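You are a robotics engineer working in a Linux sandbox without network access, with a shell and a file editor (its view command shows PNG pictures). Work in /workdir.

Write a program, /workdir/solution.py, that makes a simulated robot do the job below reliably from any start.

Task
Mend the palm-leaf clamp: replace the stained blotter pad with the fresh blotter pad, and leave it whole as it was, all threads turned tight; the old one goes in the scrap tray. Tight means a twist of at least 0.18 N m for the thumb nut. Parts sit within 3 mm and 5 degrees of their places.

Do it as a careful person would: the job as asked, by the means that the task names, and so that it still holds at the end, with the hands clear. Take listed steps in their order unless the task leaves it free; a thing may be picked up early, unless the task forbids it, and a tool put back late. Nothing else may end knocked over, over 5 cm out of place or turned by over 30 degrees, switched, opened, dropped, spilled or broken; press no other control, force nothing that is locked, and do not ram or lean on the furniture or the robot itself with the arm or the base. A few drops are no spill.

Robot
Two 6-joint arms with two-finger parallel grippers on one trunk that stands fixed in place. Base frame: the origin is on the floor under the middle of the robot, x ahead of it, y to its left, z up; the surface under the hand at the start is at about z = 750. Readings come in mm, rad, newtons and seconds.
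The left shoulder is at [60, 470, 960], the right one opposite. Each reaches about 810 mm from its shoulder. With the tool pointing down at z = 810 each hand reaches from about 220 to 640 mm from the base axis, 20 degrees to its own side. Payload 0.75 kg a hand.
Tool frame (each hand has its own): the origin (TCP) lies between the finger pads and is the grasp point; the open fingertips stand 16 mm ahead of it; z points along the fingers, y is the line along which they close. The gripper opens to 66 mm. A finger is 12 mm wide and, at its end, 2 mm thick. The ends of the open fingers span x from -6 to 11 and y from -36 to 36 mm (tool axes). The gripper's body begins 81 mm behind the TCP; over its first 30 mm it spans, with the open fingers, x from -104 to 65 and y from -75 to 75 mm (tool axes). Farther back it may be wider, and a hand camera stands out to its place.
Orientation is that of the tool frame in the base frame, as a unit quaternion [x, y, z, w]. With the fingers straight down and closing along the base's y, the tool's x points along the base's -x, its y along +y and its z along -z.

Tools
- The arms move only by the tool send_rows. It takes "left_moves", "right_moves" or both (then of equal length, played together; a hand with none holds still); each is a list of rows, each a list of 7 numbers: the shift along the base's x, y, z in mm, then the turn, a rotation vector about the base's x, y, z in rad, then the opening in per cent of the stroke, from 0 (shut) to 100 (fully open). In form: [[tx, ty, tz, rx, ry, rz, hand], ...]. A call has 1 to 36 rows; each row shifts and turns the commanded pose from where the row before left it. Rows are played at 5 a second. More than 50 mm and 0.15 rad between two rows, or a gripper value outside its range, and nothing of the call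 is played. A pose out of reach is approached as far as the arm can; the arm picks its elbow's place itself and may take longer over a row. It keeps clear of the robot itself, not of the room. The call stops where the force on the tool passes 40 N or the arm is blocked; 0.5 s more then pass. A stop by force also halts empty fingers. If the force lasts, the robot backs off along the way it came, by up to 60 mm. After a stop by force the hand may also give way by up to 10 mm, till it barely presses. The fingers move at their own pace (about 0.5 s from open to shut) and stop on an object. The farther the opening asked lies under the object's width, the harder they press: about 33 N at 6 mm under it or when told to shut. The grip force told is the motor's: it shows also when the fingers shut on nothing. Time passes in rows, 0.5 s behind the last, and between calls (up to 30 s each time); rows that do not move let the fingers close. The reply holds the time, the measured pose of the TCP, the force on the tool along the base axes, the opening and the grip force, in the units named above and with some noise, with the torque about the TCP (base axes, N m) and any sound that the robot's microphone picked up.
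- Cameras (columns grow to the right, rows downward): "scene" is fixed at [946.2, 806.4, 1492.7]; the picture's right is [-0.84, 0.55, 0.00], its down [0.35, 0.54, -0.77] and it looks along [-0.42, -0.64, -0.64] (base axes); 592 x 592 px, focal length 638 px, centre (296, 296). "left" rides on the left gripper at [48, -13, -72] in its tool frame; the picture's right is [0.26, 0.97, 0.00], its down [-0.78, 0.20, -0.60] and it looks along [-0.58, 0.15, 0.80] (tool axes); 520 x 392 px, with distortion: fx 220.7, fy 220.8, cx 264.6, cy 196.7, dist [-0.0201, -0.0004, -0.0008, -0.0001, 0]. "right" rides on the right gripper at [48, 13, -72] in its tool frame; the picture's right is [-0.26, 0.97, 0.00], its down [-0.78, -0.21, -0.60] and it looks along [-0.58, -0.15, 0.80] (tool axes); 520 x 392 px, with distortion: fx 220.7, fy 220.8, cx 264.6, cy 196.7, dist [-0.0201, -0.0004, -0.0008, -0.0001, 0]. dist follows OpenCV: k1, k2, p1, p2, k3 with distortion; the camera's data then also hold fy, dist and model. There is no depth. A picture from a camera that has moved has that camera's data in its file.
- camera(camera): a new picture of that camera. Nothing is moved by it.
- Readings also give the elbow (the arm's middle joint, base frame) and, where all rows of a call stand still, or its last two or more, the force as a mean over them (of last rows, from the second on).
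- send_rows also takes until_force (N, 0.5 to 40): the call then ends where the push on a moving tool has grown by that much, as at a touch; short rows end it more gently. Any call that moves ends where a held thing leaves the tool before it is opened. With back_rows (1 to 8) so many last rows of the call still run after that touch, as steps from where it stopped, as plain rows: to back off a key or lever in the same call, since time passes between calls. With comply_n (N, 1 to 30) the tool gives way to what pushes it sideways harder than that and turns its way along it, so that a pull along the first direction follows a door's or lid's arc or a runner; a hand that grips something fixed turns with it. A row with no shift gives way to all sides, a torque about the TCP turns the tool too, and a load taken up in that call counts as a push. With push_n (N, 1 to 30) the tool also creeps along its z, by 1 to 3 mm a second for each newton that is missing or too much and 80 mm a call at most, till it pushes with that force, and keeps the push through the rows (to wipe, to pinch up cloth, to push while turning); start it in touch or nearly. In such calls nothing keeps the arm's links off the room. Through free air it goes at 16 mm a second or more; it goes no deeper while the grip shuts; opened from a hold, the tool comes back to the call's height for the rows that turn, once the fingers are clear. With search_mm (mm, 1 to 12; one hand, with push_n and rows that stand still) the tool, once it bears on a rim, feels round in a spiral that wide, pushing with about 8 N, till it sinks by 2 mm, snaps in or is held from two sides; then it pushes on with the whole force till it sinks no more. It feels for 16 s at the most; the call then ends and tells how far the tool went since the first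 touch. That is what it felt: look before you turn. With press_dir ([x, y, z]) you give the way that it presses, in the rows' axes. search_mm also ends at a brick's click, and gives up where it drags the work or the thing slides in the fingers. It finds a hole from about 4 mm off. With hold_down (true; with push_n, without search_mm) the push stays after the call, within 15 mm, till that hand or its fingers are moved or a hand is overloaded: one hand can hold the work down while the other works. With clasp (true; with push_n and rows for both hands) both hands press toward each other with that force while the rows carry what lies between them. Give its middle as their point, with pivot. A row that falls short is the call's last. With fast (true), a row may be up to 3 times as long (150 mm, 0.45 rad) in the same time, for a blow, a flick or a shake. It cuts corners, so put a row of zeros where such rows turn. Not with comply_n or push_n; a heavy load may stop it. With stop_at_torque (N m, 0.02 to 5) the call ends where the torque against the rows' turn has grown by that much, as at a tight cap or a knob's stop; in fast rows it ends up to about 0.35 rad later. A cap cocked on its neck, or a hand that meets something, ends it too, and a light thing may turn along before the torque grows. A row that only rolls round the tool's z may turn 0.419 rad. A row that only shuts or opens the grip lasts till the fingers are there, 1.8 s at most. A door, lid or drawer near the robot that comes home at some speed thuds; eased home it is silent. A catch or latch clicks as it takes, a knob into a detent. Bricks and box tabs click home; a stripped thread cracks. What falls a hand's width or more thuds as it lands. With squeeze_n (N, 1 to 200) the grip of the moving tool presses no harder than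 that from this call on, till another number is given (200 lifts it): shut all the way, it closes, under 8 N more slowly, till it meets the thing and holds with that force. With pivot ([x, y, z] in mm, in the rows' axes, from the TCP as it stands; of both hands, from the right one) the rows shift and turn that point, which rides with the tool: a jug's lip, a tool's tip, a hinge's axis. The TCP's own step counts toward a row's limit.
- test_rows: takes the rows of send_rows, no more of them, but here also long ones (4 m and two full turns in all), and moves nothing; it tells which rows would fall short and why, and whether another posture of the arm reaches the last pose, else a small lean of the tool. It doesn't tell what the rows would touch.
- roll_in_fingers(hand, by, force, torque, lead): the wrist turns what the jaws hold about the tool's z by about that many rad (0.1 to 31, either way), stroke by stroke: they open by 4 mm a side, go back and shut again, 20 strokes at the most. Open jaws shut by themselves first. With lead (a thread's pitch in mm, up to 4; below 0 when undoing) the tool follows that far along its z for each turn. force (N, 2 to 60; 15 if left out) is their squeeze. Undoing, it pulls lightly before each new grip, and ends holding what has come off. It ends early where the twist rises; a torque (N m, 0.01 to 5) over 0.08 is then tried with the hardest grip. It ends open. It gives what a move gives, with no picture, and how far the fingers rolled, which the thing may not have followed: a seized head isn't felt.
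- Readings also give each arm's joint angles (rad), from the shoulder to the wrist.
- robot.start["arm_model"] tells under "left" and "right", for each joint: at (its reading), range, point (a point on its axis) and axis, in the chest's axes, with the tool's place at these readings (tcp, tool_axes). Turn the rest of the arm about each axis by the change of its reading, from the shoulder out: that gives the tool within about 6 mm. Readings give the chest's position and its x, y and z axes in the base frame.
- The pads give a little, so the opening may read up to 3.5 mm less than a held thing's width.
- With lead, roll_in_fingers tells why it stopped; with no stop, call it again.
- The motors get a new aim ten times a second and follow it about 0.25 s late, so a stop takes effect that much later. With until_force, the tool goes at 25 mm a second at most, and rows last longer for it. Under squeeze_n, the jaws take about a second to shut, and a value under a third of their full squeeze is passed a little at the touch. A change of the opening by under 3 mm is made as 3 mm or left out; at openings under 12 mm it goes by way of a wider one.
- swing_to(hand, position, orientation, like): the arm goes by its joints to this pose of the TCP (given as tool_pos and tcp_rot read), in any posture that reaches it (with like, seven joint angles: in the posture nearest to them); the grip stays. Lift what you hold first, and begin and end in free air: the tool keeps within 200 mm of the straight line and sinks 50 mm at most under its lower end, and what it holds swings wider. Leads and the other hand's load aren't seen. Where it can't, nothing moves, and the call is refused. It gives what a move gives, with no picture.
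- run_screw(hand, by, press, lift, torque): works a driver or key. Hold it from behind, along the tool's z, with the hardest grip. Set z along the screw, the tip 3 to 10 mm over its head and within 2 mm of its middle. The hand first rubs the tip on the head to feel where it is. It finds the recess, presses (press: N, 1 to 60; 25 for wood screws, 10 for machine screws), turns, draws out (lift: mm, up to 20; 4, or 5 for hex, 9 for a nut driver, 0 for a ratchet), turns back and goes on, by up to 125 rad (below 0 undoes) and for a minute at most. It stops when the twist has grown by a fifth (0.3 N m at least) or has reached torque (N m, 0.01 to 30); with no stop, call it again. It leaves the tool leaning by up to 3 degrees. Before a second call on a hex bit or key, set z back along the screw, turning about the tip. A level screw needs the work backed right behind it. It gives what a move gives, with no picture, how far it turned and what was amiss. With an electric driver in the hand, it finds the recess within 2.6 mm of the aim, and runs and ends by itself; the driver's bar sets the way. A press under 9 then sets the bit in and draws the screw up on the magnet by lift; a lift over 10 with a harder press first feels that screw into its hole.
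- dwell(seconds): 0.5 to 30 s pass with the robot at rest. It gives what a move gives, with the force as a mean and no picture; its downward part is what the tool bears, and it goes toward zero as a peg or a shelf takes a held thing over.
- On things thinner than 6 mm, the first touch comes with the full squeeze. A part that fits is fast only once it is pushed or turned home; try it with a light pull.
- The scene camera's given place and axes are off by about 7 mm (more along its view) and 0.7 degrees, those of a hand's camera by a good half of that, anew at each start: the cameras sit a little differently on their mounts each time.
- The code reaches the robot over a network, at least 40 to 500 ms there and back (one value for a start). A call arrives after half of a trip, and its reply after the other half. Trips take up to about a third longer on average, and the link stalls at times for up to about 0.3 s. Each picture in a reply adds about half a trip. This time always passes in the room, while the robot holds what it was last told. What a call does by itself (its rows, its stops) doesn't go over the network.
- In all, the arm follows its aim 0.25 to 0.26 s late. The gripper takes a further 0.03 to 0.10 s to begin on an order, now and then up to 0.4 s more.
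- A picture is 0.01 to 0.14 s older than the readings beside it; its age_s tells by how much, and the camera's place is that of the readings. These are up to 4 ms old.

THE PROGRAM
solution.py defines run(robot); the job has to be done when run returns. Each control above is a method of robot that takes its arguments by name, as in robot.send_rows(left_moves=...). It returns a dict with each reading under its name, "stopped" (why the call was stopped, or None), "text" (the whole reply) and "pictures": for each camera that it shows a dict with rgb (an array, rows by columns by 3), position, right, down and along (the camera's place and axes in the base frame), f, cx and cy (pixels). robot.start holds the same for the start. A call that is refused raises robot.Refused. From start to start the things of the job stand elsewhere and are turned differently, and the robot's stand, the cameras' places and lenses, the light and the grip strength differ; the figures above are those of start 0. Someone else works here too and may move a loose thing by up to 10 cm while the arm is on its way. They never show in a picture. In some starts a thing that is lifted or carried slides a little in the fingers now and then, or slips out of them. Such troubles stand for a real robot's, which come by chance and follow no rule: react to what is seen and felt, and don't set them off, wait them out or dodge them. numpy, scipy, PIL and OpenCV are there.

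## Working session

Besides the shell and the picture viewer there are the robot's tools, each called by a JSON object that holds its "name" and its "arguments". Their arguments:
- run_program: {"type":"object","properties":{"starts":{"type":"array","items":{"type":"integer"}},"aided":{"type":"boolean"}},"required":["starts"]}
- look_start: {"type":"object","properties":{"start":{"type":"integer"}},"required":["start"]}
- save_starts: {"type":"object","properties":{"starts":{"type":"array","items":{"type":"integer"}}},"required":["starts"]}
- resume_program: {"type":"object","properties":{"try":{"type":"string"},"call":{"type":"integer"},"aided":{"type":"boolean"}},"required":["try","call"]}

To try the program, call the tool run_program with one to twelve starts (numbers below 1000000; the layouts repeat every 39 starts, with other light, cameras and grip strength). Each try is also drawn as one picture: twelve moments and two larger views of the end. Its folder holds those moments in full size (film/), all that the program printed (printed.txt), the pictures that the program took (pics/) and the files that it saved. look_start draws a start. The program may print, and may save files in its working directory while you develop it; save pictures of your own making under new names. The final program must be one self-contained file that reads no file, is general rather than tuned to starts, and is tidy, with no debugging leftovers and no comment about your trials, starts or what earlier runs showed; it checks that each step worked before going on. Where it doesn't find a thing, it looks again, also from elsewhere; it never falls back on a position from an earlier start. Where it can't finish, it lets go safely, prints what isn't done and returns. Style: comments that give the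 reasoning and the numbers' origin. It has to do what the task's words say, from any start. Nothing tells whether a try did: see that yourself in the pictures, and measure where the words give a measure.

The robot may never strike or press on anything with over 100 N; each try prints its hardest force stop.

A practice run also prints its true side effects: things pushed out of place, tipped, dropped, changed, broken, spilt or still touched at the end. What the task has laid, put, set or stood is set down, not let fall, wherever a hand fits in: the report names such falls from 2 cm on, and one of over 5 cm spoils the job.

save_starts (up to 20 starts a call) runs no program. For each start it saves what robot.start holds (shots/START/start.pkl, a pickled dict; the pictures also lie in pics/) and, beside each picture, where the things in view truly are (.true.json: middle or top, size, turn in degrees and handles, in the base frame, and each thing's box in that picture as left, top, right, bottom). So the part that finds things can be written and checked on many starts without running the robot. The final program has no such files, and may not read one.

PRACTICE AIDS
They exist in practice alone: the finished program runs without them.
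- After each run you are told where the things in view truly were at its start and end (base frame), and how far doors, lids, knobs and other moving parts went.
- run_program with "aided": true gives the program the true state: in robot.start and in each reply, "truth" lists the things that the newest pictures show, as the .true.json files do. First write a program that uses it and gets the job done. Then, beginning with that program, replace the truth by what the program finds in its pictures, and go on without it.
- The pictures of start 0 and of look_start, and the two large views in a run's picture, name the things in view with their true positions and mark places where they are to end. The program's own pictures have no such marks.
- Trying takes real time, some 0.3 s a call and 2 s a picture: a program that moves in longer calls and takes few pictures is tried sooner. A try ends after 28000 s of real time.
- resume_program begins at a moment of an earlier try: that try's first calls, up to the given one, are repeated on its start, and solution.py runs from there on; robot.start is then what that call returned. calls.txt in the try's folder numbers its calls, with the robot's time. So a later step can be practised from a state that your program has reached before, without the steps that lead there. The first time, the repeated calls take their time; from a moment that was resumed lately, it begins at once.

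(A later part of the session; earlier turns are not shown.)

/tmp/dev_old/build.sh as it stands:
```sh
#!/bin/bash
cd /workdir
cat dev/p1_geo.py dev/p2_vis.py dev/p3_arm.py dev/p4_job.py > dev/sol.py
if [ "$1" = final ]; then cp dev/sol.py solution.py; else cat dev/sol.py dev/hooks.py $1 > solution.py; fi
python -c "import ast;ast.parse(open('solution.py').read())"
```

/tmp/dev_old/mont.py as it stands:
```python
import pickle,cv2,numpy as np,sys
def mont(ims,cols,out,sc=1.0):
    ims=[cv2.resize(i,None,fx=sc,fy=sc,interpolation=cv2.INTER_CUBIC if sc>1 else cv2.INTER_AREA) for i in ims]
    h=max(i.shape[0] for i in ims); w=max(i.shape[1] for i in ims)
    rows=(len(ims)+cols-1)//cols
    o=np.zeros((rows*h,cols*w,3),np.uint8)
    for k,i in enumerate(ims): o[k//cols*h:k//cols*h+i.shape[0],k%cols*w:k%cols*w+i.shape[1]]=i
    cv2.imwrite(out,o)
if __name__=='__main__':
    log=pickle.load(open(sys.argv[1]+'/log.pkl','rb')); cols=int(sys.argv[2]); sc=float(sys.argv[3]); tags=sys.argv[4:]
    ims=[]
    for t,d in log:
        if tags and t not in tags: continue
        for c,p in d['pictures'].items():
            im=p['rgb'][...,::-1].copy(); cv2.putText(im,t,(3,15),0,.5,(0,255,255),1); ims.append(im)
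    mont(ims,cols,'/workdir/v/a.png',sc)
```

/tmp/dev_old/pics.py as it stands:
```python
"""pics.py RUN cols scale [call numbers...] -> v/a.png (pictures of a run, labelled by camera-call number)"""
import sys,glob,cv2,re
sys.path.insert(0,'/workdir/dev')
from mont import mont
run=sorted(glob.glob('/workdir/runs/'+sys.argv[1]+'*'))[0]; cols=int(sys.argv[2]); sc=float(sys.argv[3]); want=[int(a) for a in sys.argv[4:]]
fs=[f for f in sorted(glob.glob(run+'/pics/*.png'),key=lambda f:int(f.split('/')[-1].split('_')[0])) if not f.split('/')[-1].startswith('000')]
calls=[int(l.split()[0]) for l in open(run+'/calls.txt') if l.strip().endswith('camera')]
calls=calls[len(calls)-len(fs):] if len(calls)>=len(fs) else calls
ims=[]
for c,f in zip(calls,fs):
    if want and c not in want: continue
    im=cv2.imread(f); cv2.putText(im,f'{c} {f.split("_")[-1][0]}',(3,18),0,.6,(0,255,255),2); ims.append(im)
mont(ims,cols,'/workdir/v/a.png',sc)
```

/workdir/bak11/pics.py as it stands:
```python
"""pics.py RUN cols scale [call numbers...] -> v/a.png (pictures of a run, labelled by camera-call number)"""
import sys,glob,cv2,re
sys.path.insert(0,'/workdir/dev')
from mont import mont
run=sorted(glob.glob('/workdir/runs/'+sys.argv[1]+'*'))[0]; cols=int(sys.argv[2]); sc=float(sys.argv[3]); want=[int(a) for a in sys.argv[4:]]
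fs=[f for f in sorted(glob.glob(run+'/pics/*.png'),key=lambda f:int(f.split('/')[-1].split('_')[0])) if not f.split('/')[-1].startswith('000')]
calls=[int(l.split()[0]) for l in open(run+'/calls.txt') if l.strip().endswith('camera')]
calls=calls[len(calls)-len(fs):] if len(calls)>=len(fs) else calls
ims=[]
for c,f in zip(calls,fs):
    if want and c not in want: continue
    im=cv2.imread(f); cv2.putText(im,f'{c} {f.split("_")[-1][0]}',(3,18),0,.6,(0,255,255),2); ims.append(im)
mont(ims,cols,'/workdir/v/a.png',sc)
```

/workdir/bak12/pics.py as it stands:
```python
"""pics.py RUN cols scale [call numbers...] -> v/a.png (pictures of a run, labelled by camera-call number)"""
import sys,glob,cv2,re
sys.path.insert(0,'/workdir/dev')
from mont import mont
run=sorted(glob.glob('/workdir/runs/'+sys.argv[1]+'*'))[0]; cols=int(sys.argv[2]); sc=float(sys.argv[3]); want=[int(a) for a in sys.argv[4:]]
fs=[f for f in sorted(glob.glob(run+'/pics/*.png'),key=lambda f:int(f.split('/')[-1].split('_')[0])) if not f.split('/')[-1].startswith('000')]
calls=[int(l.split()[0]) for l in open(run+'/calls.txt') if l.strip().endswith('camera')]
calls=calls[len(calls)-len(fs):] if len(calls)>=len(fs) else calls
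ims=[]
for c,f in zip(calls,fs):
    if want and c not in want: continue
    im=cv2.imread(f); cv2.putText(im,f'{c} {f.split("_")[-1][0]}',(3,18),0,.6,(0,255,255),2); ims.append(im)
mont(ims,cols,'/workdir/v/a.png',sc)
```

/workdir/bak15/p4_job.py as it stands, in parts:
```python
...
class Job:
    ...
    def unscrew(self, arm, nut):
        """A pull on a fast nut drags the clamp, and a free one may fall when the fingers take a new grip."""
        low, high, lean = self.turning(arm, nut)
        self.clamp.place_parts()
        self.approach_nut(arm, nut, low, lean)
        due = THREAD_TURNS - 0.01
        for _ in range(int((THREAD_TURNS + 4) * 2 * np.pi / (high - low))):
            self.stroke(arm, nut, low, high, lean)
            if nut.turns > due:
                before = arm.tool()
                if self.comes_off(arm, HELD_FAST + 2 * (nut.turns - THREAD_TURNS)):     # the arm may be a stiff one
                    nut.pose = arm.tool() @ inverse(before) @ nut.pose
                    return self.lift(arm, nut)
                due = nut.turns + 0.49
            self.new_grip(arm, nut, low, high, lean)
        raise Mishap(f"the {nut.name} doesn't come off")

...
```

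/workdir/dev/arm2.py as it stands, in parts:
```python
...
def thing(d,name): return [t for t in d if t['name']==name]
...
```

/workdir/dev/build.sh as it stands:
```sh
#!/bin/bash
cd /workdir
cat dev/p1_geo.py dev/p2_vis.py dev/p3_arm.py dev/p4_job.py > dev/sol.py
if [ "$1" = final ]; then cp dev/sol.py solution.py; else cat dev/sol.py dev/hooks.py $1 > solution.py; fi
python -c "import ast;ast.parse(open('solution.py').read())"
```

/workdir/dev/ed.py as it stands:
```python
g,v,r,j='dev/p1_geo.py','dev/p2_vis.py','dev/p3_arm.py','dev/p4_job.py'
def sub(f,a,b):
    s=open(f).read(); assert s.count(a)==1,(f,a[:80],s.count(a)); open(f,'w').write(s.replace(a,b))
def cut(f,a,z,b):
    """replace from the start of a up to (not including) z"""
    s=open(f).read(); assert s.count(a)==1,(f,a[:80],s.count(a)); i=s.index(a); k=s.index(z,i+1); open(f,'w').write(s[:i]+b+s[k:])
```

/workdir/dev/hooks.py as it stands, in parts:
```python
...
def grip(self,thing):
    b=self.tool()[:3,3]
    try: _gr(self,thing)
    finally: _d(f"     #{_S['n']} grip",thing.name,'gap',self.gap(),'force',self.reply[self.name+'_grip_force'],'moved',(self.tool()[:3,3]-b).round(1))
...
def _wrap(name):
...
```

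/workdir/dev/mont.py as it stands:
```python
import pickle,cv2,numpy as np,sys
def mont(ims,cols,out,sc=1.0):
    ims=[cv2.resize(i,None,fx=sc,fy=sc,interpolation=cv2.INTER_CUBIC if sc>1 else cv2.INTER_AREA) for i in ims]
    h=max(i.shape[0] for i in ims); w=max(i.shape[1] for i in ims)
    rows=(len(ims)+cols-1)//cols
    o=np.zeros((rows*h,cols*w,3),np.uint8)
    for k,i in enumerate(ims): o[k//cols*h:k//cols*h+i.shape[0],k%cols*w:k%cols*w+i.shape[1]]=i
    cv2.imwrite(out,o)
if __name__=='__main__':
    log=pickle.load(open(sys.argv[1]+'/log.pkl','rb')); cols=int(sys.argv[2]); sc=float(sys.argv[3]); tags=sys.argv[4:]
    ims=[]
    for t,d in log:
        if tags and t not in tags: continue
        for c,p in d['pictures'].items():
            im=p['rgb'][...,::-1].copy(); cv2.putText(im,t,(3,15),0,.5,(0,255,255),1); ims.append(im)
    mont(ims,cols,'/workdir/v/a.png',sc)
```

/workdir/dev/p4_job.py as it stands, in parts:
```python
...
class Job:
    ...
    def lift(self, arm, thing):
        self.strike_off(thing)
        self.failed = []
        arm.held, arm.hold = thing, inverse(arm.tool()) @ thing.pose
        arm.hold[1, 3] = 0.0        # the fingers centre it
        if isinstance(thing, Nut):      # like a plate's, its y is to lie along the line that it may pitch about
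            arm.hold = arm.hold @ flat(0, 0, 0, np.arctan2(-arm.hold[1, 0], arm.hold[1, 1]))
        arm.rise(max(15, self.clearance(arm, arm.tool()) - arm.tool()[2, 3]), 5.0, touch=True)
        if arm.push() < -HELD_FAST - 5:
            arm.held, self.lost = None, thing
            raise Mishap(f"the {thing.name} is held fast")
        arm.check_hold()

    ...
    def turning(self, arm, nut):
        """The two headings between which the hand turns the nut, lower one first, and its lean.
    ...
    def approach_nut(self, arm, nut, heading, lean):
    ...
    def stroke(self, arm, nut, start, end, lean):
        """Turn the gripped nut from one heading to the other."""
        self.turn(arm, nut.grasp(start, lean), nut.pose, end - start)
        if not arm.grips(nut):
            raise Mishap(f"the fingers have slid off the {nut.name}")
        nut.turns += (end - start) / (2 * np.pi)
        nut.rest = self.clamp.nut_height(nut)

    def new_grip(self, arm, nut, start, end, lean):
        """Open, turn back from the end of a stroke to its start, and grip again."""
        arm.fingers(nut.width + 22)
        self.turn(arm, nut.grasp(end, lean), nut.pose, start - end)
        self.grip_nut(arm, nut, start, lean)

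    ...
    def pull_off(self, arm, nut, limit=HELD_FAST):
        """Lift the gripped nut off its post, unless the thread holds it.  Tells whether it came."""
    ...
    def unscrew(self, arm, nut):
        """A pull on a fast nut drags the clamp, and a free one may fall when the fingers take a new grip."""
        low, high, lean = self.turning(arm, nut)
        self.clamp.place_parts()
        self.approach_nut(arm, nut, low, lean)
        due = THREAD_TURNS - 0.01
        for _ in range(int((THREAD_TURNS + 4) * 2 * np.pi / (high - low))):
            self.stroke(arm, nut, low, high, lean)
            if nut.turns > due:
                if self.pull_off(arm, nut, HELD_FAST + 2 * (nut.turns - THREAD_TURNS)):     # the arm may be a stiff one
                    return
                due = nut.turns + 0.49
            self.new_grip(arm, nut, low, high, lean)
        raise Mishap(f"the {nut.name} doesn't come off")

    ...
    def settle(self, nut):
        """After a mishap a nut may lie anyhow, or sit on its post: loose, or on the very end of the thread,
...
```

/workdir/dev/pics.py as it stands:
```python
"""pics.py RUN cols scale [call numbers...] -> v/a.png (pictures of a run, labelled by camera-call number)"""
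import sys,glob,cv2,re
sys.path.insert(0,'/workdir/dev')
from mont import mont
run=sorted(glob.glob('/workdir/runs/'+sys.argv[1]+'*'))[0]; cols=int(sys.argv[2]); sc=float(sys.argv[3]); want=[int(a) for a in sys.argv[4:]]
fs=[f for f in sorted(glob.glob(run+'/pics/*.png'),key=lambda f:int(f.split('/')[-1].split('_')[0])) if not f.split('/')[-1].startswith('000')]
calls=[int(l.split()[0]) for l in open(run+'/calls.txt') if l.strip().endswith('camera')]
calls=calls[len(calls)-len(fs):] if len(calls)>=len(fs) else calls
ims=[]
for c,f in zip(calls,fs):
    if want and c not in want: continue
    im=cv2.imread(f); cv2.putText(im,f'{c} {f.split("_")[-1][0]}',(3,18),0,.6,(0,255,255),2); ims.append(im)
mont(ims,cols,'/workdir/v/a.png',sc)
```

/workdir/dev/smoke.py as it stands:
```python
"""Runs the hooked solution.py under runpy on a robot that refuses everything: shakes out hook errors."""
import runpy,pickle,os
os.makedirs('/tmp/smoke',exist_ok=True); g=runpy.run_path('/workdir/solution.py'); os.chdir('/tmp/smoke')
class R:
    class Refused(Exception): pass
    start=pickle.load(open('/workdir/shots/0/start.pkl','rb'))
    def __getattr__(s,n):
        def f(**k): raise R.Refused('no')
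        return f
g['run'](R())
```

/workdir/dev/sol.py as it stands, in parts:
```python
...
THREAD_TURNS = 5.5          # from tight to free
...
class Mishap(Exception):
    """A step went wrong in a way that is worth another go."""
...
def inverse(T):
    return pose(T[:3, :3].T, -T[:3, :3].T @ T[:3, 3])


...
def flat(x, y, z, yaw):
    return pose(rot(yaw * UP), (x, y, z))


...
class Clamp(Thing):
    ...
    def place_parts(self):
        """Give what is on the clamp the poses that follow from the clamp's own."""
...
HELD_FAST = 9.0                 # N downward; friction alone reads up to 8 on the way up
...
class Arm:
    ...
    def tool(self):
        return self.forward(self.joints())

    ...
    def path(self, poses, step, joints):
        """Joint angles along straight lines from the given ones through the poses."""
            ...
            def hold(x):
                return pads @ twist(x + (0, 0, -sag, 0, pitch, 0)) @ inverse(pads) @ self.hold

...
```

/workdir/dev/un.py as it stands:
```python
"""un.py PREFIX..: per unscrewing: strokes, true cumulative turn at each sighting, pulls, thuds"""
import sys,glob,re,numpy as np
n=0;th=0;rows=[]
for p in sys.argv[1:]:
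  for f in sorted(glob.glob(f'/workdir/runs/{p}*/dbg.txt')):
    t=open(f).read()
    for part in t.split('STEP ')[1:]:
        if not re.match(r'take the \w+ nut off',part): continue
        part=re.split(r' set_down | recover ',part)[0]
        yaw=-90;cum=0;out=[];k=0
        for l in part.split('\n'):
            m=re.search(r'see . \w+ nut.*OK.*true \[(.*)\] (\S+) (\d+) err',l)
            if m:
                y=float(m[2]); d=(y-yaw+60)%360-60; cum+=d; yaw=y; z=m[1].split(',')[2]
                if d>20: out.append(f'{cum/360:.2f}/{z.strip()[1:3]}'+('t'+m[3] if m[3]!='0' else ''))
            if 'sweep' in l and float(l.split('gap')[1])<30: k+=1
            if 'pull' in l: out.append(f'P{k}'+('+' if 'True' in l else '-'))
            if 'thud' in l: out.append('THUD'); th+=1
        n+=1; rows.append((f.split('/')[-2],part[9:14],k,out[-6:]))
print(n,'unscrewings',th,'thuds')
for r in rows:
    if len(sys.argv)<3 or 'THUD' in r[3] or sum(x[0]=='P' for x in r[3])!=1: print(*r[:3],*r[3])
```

```bash
cd /workdir && for p in 030 031 032 033 034 035 036 039 041 043; do python dev/un.py $p 2>&1 | awk '$3>15' | cut -c1-200; done
```

```text
030_start40 right 24 4.74/49 4.99/50 5.24/50 5.49/50 5.74/50 P24+
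030_start41 right 24 4.69/49 4.94/50 5.19/50 5.44/50 5.69/50 P24+
030_start48 right 24 4.69/49 4.94/50 5.19/50 5.44/50 5.69/50 P24+
030_start50 right 24 4.70/49 4.95/50 5.20/50 5.45/50 5.71/50 P24+
030_start76 right 24 4.69/49 4.94/50 5.19/50 5.44/50 5.69/50 P24+
030_start77 right 24 4.80/50 5.05/50 5.30/50 5.55/50 5.79/50 P24+
030_start89 right 24 4.71/49 4.96/50 5.21/50 5.46/50 5.71/50 P24+
035_start42 right 24 4.77/50 5.02/50 5.29/50 5.56/50 5.81/50 P24+
035_start44 right 24 4.79/50 5.04/50 5.29/50 5.54/50 5.79/50 P24+
035_start45 right 24 4.79/50 5.04/50 5.29/50 5.54/50 5.79/50 P24+
035_start46 right 24 4.79/50 5.04/50 5.29/50 5.54/50 5.79/50 P24+
035_start47 right 24 4.79/50 5.04/50 5.29/50 5.53/50 5.79/50 P24+
035_start52 right 24 4.79/50 5.04/50 5.29/50 5.54/50 5.79/50 P24+
035_start54 right 24 4.78/50 5.04/50 5.29/50 5.53/50 5.78/50 P24+
036_start128 right 24 4.70/49 4.96/50 5.20/50 5.45/50 5.70/50 P24+
036_start78 right 24 4.79/50 5.04/50 5.29/50 5.54/50 5.79/50 P24+
036_start79 right 24 4.81/50 5.06/50 5.31/50 5.56/50 5.81/50 P24+
036_start80 right 24 4.69/49 4.94/50 5.19/50 5.44/50 5.69/50 P24+
036_start83 right 24 4.79/50 5.04/50 5.29/50 5.54/50 5.79/50 P24+
036_start92 right 24 4.79/50 5.05/50 5.30/50 5.55/50 5.80/50 P24+
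039_start117 right 24 4.79/50 5.04/50 5.29/50 5.54/50 5.79/50 P24+
039_start118 right 24 4.76/49 5.01/50 5.27/50 5.52/50 5.79/50 P24+
039_start119 right 24 4.69/49 4.94/50 5.19/50 5.44/50 5.69/50 P24+
039_start128 right 24 4.71/49 4.95/50 5.21/50 5.46/50 5.71/50 P24+
039_start131 right 24 4.80/50 5.05/50 5.30/50 5.55/50 5.80/50 P24+
041_start1001 right 23 4.56/49 4.80/50 5.05/50 5.31/50 5.56/50 THUD
041_start1012 right 24 4.82/50 5.07/50 5.32/50 5.57/50 5.82/50 P24+
041_start1013 right 24 4.80/50 5.05/50 5.30/50 5.55/50 5.80/50 P24+
043_start2342 right 22 4.29/49 4.54/49 4.80/50 5.06/50 5.31/50 P22+
043_start2343 right 22 4.28/49 4.55/49 4.80/50 5.05/50 5.30/50 P22+
043_start2345 right 22 4.29/49 4.54/49 4.79/50 5.04/50 5.29/50 P22+
043_start2349 right 22 4.20/49 4.44/49 4.69/49 4.94/50 5.19/50 P22+
043_start2351 right 22 4.21/49 4.45/49 4.70/49 4.95/50 5.20/50 P22+
043_start2358 right 22 4.30/49 4.56/49 4.81/50 5.06/50 5.31/50 P22+
043_start2378 right 22 4.30/49 4.55/49 4.80/50 5.05/50 5.30/50 P22+
```

```bash
cd /workdir && python dev/pics.py 044_start3902 3 0.8 355 357 359 361 366 373; sed -n 355,368p runs/044_start3902/calls.txt | tr '\n' ';'
```

```text
355 646.6 s camera;356 650.2 s send_rows;357 650.3 s camera;358 653.1 s send_rows;359 653.2 s camera;360 656.0 s send_rows;361 656.1 s camera;362 662.0 s send_rows;363 662.9 s send_rows;364 664.9 s send_rows;365 668.4 s send_rows;366 668.5 s camera;367 671.3 s send_rows;368 673.9 s send_rows;
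```

View /workdir/v/a.png

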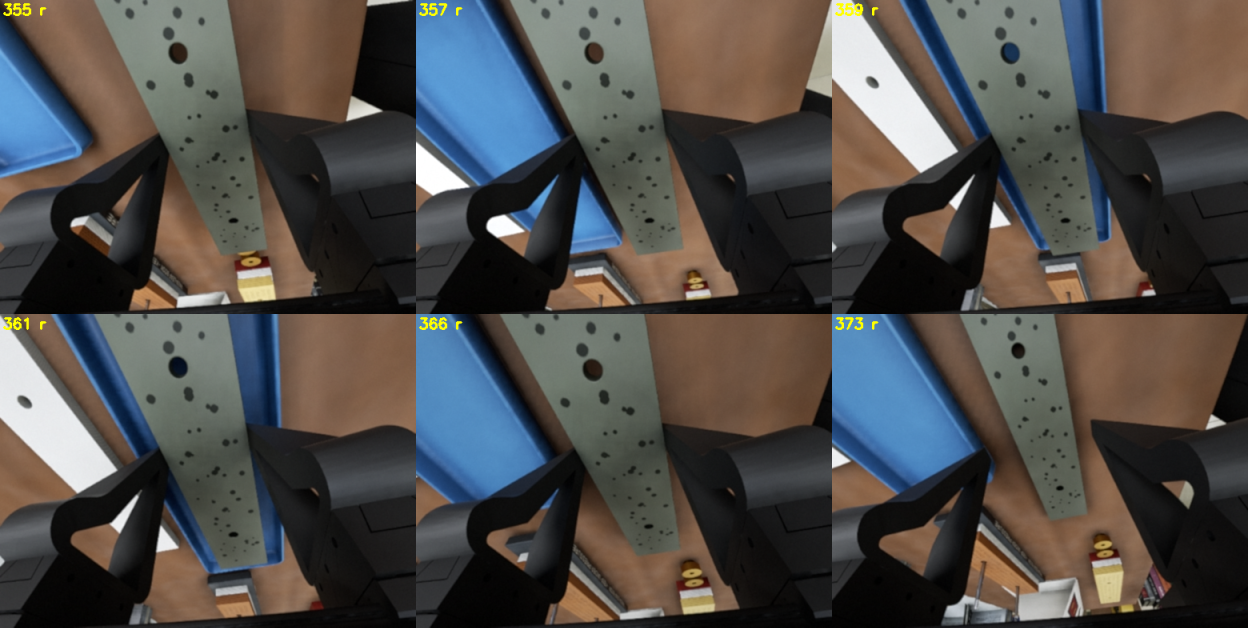

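```bash
cd /workdir && python - <<'E'
import sys; sys.path.insert(0,'dev')
from ed import *
cut(j,'''        """A pull on a fast nut drags the clamp, and a free one may fall when the fingers take a new grip."""''','''            self.new_grip(arm, nut, low, high, lean)
        raise Mishap(f"the {nut.name} doesn't come off")''','''        """A pull on a fast nut drags the clamp, and a free one may fall when the fingers take a new grip.
        So the pulls begin only where it can first be free, a quarter turn before it is sure to be."""
        low, high, lean = self.turning(arm, nut)
        self.clamp.place_parts()
        self.approach_nut(arm, nut, low, lean)
        for _ in range(int((THREAD_TURNS + 3) * 2 * np.pi / (high - low))):
            self.stroke(arm, nut, low, high, lean)
            beyond = nut.turns - THREAD_TURNS
            if beyond > -0.26 and self.pull_off(arm, nut, HELD_FAST + 2 * max(beyond, 0)):      # the arm may be stiff
                return
''')
E
grep -n "def unscrew" -B12 -A18 dev/p4_job.py; cat dev/chaos.py; sed -n 80,140p dev/hooks.py
```

```text
604-        arm.relax()
605-        return False
606-
607-    def pull_off(self, arm, nut, limit=HELD_FAST):
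608-        """Lift the gripped nut off its post, unless the thread holds it.  Tells whether it came."""
609-        before = arm.tool()
610-        free = self.comes_off(arm, limit)
611-        if free:
612-            nut.pose, nut.turns = arm.tool() @ inverse(before) @ nut.pose, THREAD_TURNS
613-            self.lift(arm, nut)
614-        return free
615-
616:    def unscrew(self, arm, nut):
617-        """A pull on a fast nut drags the clamp, and a free one may fall when the fingers take a new grip.
618-        So the pulls begin only where it can first be free, a quarter turn before it is sure to be."""
619-        low, high, lean = self.turning(arm, nut)
620-        self.clamp.place_parts()
621-        self.approach_nut(arm, nut, low, lean)
622-        for _ in range(int((THREAD_TURNS + 3) * 2 * np.pi / (high - low))):
623-            self.stroke(arm, nut, low, high, lean)
624-            beyond = nut.turns - THREAD_TURNS
625-            if beyond > -0.26 and self.pull_off(arm, nut, HELD_FAST + 2 * max(beyond, 0)):      # the arm may be stiff
626-                return
627-            self.new_grip(arm, nut, low, high, lean)
628-        raise Mishap(f"the {nut.name} doesn't come off")
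629-
630-    def take_nut(self, arm, nut, lean=None):
631-        """Take a loose nut, with this lean if one is given, from whichever side has room.  One that has
632-        toppled is taken across its axis, with the lean from which the hand can tip it up farthest."""
633-        choices = [[(share * arm.heading, slant if lean is None else lean) for share, slant in NUT_GRASPS]]
634-        axis = nut.pose[:3, 2]

# ======== practice only: open the fingers in mid-carry, to see how things land and whether they are got back
_C=dict(trig=None,done=set(),rng=None,stop_after='put the stained pad into the scrap tray')
def _truth(rob,tag):
    for cam in ('scene',):
        t=rob.camera(camera=cam).get('truth') or []
    _d('   '+tag,[(x['name'],x['centre'],x.get('yaw'),x.get('tilt')) for x in t if 'centre' in x and 'book' not in x['name'] and x['name'] not in('leaflet','dark leaf bundle','scrap tray')])
_lift=Job.lift
def lift(self,arm,thing):
    if _C['rng'] is None: _C['rng']=np.random.default_rng(int(abs(self.arms[0].home[0,3])*1000)+_SEED)
    on=thing in self.clamp.plates or thing in self.clamp.nuts
    _C['trig']=None; _lift(self,arm,thing)
    if on and thing.name not in _C['done'] and _C['rng'].random()<_P[isinstance(thing,Nut)]:
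        _C['trig']=_C['rng'].uniform(10,90); _C['done'].add(thing.name); _C['thing']=thing
Job.lift=lift
_SEED=3; _P=(.7,.5)
_ga=_Rob.__getattr__
def _ga2(s,n):
    f=_ga(s,n)
    if n!='send_rows': return f
    def g(**k):
        if _C['trig'] is None: return f(**k)
        key=[x for x in k if x.endswith('_moves')][0]; rows=k[key]
        for i,r in enumerate(rows):
            d=np.hypot(*r[:2])
            if d>_C['trig'] and d>5:
                a=_C['trig']/d; _C['trig']=None
                new=rows[:i]+[[a*x for x in r[:6]]+[r[6]]]+[[.7*x for x in r[:6]]+[min(100,r[6]+45)],[0]*6+[min(100,r[6]+45)]]
                rep=dict(f(**{key:new})); rep['stopped']='CHAOS '+_C['thing'].name; _truth(s,'FELL '+_C['thing'].name); return rep
            _C['trig']-=d
        return f(**k)
    return g
_Rob.__getattr__=_ga2
_att2=Job.attempt
def attempt(self,step,*things):
    name=self.steps[0][0]
    try: _att2(self,step,*things)
    except Failure as f:
        print('STEP FAILED',name,f); _truth(self.robot,'LEFT')
        if self.active.held or self.blocked is None: raise
        self.lost=None
        for t in self.placed: t.askew=False
        if things and things[0] in self.clamp.plates+self.clamp.nuts: raise
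    if name==_C['stop_after']: del self.steps[1:]
Job.attempt=attempt
Job.__getstate__=lambda s:{k:v for k,v in s.__dict__.items() if k not in('robot','mishaps')}
def _wrap(name):
    f=getattr(Job,name)
    def g(self,*a,**k):
        _d(f"#{_S['n']} t={_S.get('t')} {name}",[getattr(x,'name','') for x in a if hasattr(x,'name')])
        if name=='recover': _pk.dump((self,_S['n'],True),open(f"ck_{_S['n']}.pkl",'wb'))
        r=f(self,*a,**k)
        if name=='survey': cv2.imwrite('map.png',cv2.resize((255*self.blocked).astype('u1'),None,fx=4,fy=4,interpolation=0))
        if name=='find_again': _d('   TRUTH',[(t['name'],t['centre'],t.get('yaw'),t.get('tilt')) for t in _S['truth'] or [] if 'centre' in t])
        return r
    g.__name__=name; setattr(Job,name,g)
for _n in 'pull_clear look_round stand_up survey search calibrate take_plate set_down sight_posts put_on_posts unscrew start_thread tighten take_nut recover find_again empty_hands give_up'.split():
    if hasattr(Job,_n): _wrap(_n)
_att=Job.attempt
def attempt(self,step,*things):
    _d(f"=== #{_S['n']} t={_S.get('t')} STEP",self.steps[0][0]); _pk.dump((self,_S['n'],False),open(f"ck_{_S['n']}.pkl",'wb')); _att(self,step,*things)
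Job.attempt=attempt
_co=Job.comes_off
def comes_off(self,arm,*a):
    b=arm.tool()[:3,3]; r=_co(self,arm,*a); _d('     pull',r,(arm.tool()[:3,3]-b).round(1),'grip',arm.reply[arm.name+'_grip_force']); return r
Job.comes_off=comes_off
_op=on_posts
def on_posts(view,camera,clamp):
    P=_op(view,camera,clamp); _d('     posts',(untwist(inverse(clamp.pose)@P)[[0,1,5]]*[1,1,57.3]).round(2),P[:2,3].round(1),round(np.degrees(yaw_of(P)),2)); return P
_CK=None
def _run(robot,orig=run):
    if _CK is None: return orig(robot)
    import base64,zlib
    job,_S['n'],rec=_pk.loads(zlib.decompress(base64.b64decode(_CK)))
    job.robot=robot; job.mishaps=(Mishap,robot.Refused,ValueError,cv2.error); job.__dict__.setdefault('failed',[])
    for a in job.arms: a.robot=robot
    _patch(job)
    if rec:
        step,*things=job.steps[0][1:]; first=[1]
        def again(*things):
            if first: first.pop(); raise Mishap('resumed')
            return step(*things)
        name=job.steps[0][0]; _att(job,again,*things) if _S.get('safe',0) else None
        if not _S.get('safe',0):
            try: _att(job,again,*things)
            except Failure as f: print('FAILURE',f); return job.give_up()
        job.steps.pop(0)
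    job.work()
def _patch(job): pass
def run(robot):
    import sys,types
    m=types.ModuleType('sol'); m.__dict__.update(globals()); sys.modules['sol']=m
    for c in (Arm,Thing,Tray,Plate,Nut,Clamp,Job,View,Lag): c.__module__='sol'
    try: _run(_Rob(robot))
    except Exception:
        _d(_tb.format_exc()); _bp(_tb.format_exc()[-500:])
    finally: _pk.dump(_LOG,open('log.pkl','wb')); _pk.dump(_LAG,open('lag.pkl','wb')); _d('END',_S.get('t'),_tm.process_time()); _bp('END',_S.get('t'))
Job.look_over=Job.finish
```

```bash
cd /workdir && python - <<'E'
import sys; sys.path.insert(0,'dev')
from ed import *
sub(j,'''            nut.pose, nut.turns = arm.tool() @ inverse(before) @ nut.pose, THREAD_TURNS
''','''            nut.pose = arm.tool() @ inverse(before) @ nut.pose
''')
sub(j,'''            arm.hold = arm.hold @ flat(0, 0, 0, np.arctan2(-arm.hold[1, 0], arm.hold[1, 1]))
''','''            arm.hold = arm.hold @ flat(0, 0, 0, np.arctan2(-arm.hold[1, 0], arm.hold[1, 1]))
            thing.turns = THREAD_TURNS
''')
E
cat > dev/chaos2.py <<'E'

# ======== practice only: break off (by an exception of my own) as the nut meets its post, to exercise settle()
_B=dict(armed=None,done=set())
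_st2=Job.start_thread
def start_thread(self,arm,nut):
    _B['armed']=nut if nut.name not in _B['done'] else None
    try: return _st2(self,arm,nut)
    finally: _B['armed']=None
Job.start_thread=start_thread
_tn2=Job.turn
def turn(self,arm,T,P,angle):
    if _B['armed'] is not None and arm.held:
        _B['done'].add(_B['armed'].name); _B['armed']=None
        raise Mishap('BROKEN OFF on the post')
    return _tn2(self,arm,T,P,angle)
Job.turn=turn
_wrap('settle')
E
dev/build.sh && (timeout 200 python dev/smoke.py 2>&1 | tail -2); for s in 0 2; do (timeout 560 python dev/mock.py $s > /tmp/mock$s.txt 2>&1 &) ; done; sleep 100; tail -3 /tmp/mock0.txt /tmp/mock2.txt
```

```text
#0 On the way out: no.
END Nonetail: option used in invalid context -- 3
```

```bash
cd /workdir && sleep 120; tail -n 4 /tmp/mock0.txt; tail -n 4 /tmp/mock2.txt; pgrep -fa mock.py
```

```text
  put pale bundle [409.9  65.5 798. ]
  put top pad [410.   65.4 811. ]
  put board [410.   65.3 821. ]
665 1271 843 {'left nut': np.float64(-0.2827194890685064), 'right nut': np.float64(-0.3026126944021446)} {'clamp': array([410.,  65., 750.]), 'fresh pad': array([409.8,  65.5, 788. ]), 'scrap tray': array([ 380., -275.,  750.]), 'stained pad': array([ 381.1, -274.7,  754. ]), 'pale bundle': array([409.9,  65.5, 798. ]), 'top pad': array([410. ,  65.4, 811. ]), 'board': array([410. ,  65.3, 821. ]), 'left nut': array([409. , 129.5, 837. ]), 'right nut': array([408.9,  -0.5, 837. ])}
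  put pale bundle [509.9 115.4 798. ]
  put top pad [509.9 115.3 811. ]
  put board [510.1 115.3 821. ]
667 1278 843 {'left nut': np.float64(-0.282621731878608), 'right nut': np.float64(-0.3023458883865813)} {'clamp': array([510., 115., 750.]), 'fresh pad': array([509.8, 115.4, 788. ]), 'scrap tray': array([ 480., -225.,  750.]), 'stained pad': array([ 480.9, -224.7,  754. ]), 'pale bundle': array([509.9, 115.4, 798. ]), 'top pad': array([509.9, 115.3, 811. ]), 'board': array([510.1, 115.3, 821. ]), 'left nut': array([509.2, 179.1, 837. ]), 'right nut': array([509.3,  49.4, 837. ])}
```

```bash
cd /workdir && mkdir -p bak16 && cp dev/p[1-4]_*.py bak16/ && dev/build.sh dev/chaos2.py && tail -n 18 solution.py
```

```text
Job.look_over=Job.finish

# ======== practice only: break off (by an exception of my own) as the nut meets its post, to exercise settle()
_B=dict(armed=None,done=set())
_st2=Job.start_thread
def start_thread(self,arm,nut):
    _B['armed']=nut if nut.name not in _B['done'] else None
    try: return _st2(self,arm,nut)
    finally: _B['armed']=None
Job.start_thread=start_thread
_tn2=Job.turn
def turn(self,arm,T,P,angle):
    if _B['armed'] is not None and arm.held:
        _B['done'].add(_B['armed'].name); _B['armed']=None
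        raise Mishap('BROKEN OFF on the post')
    return _tn2(self,arm,T,P,angle)
Job.turn=turn
_wrap('settle')
```

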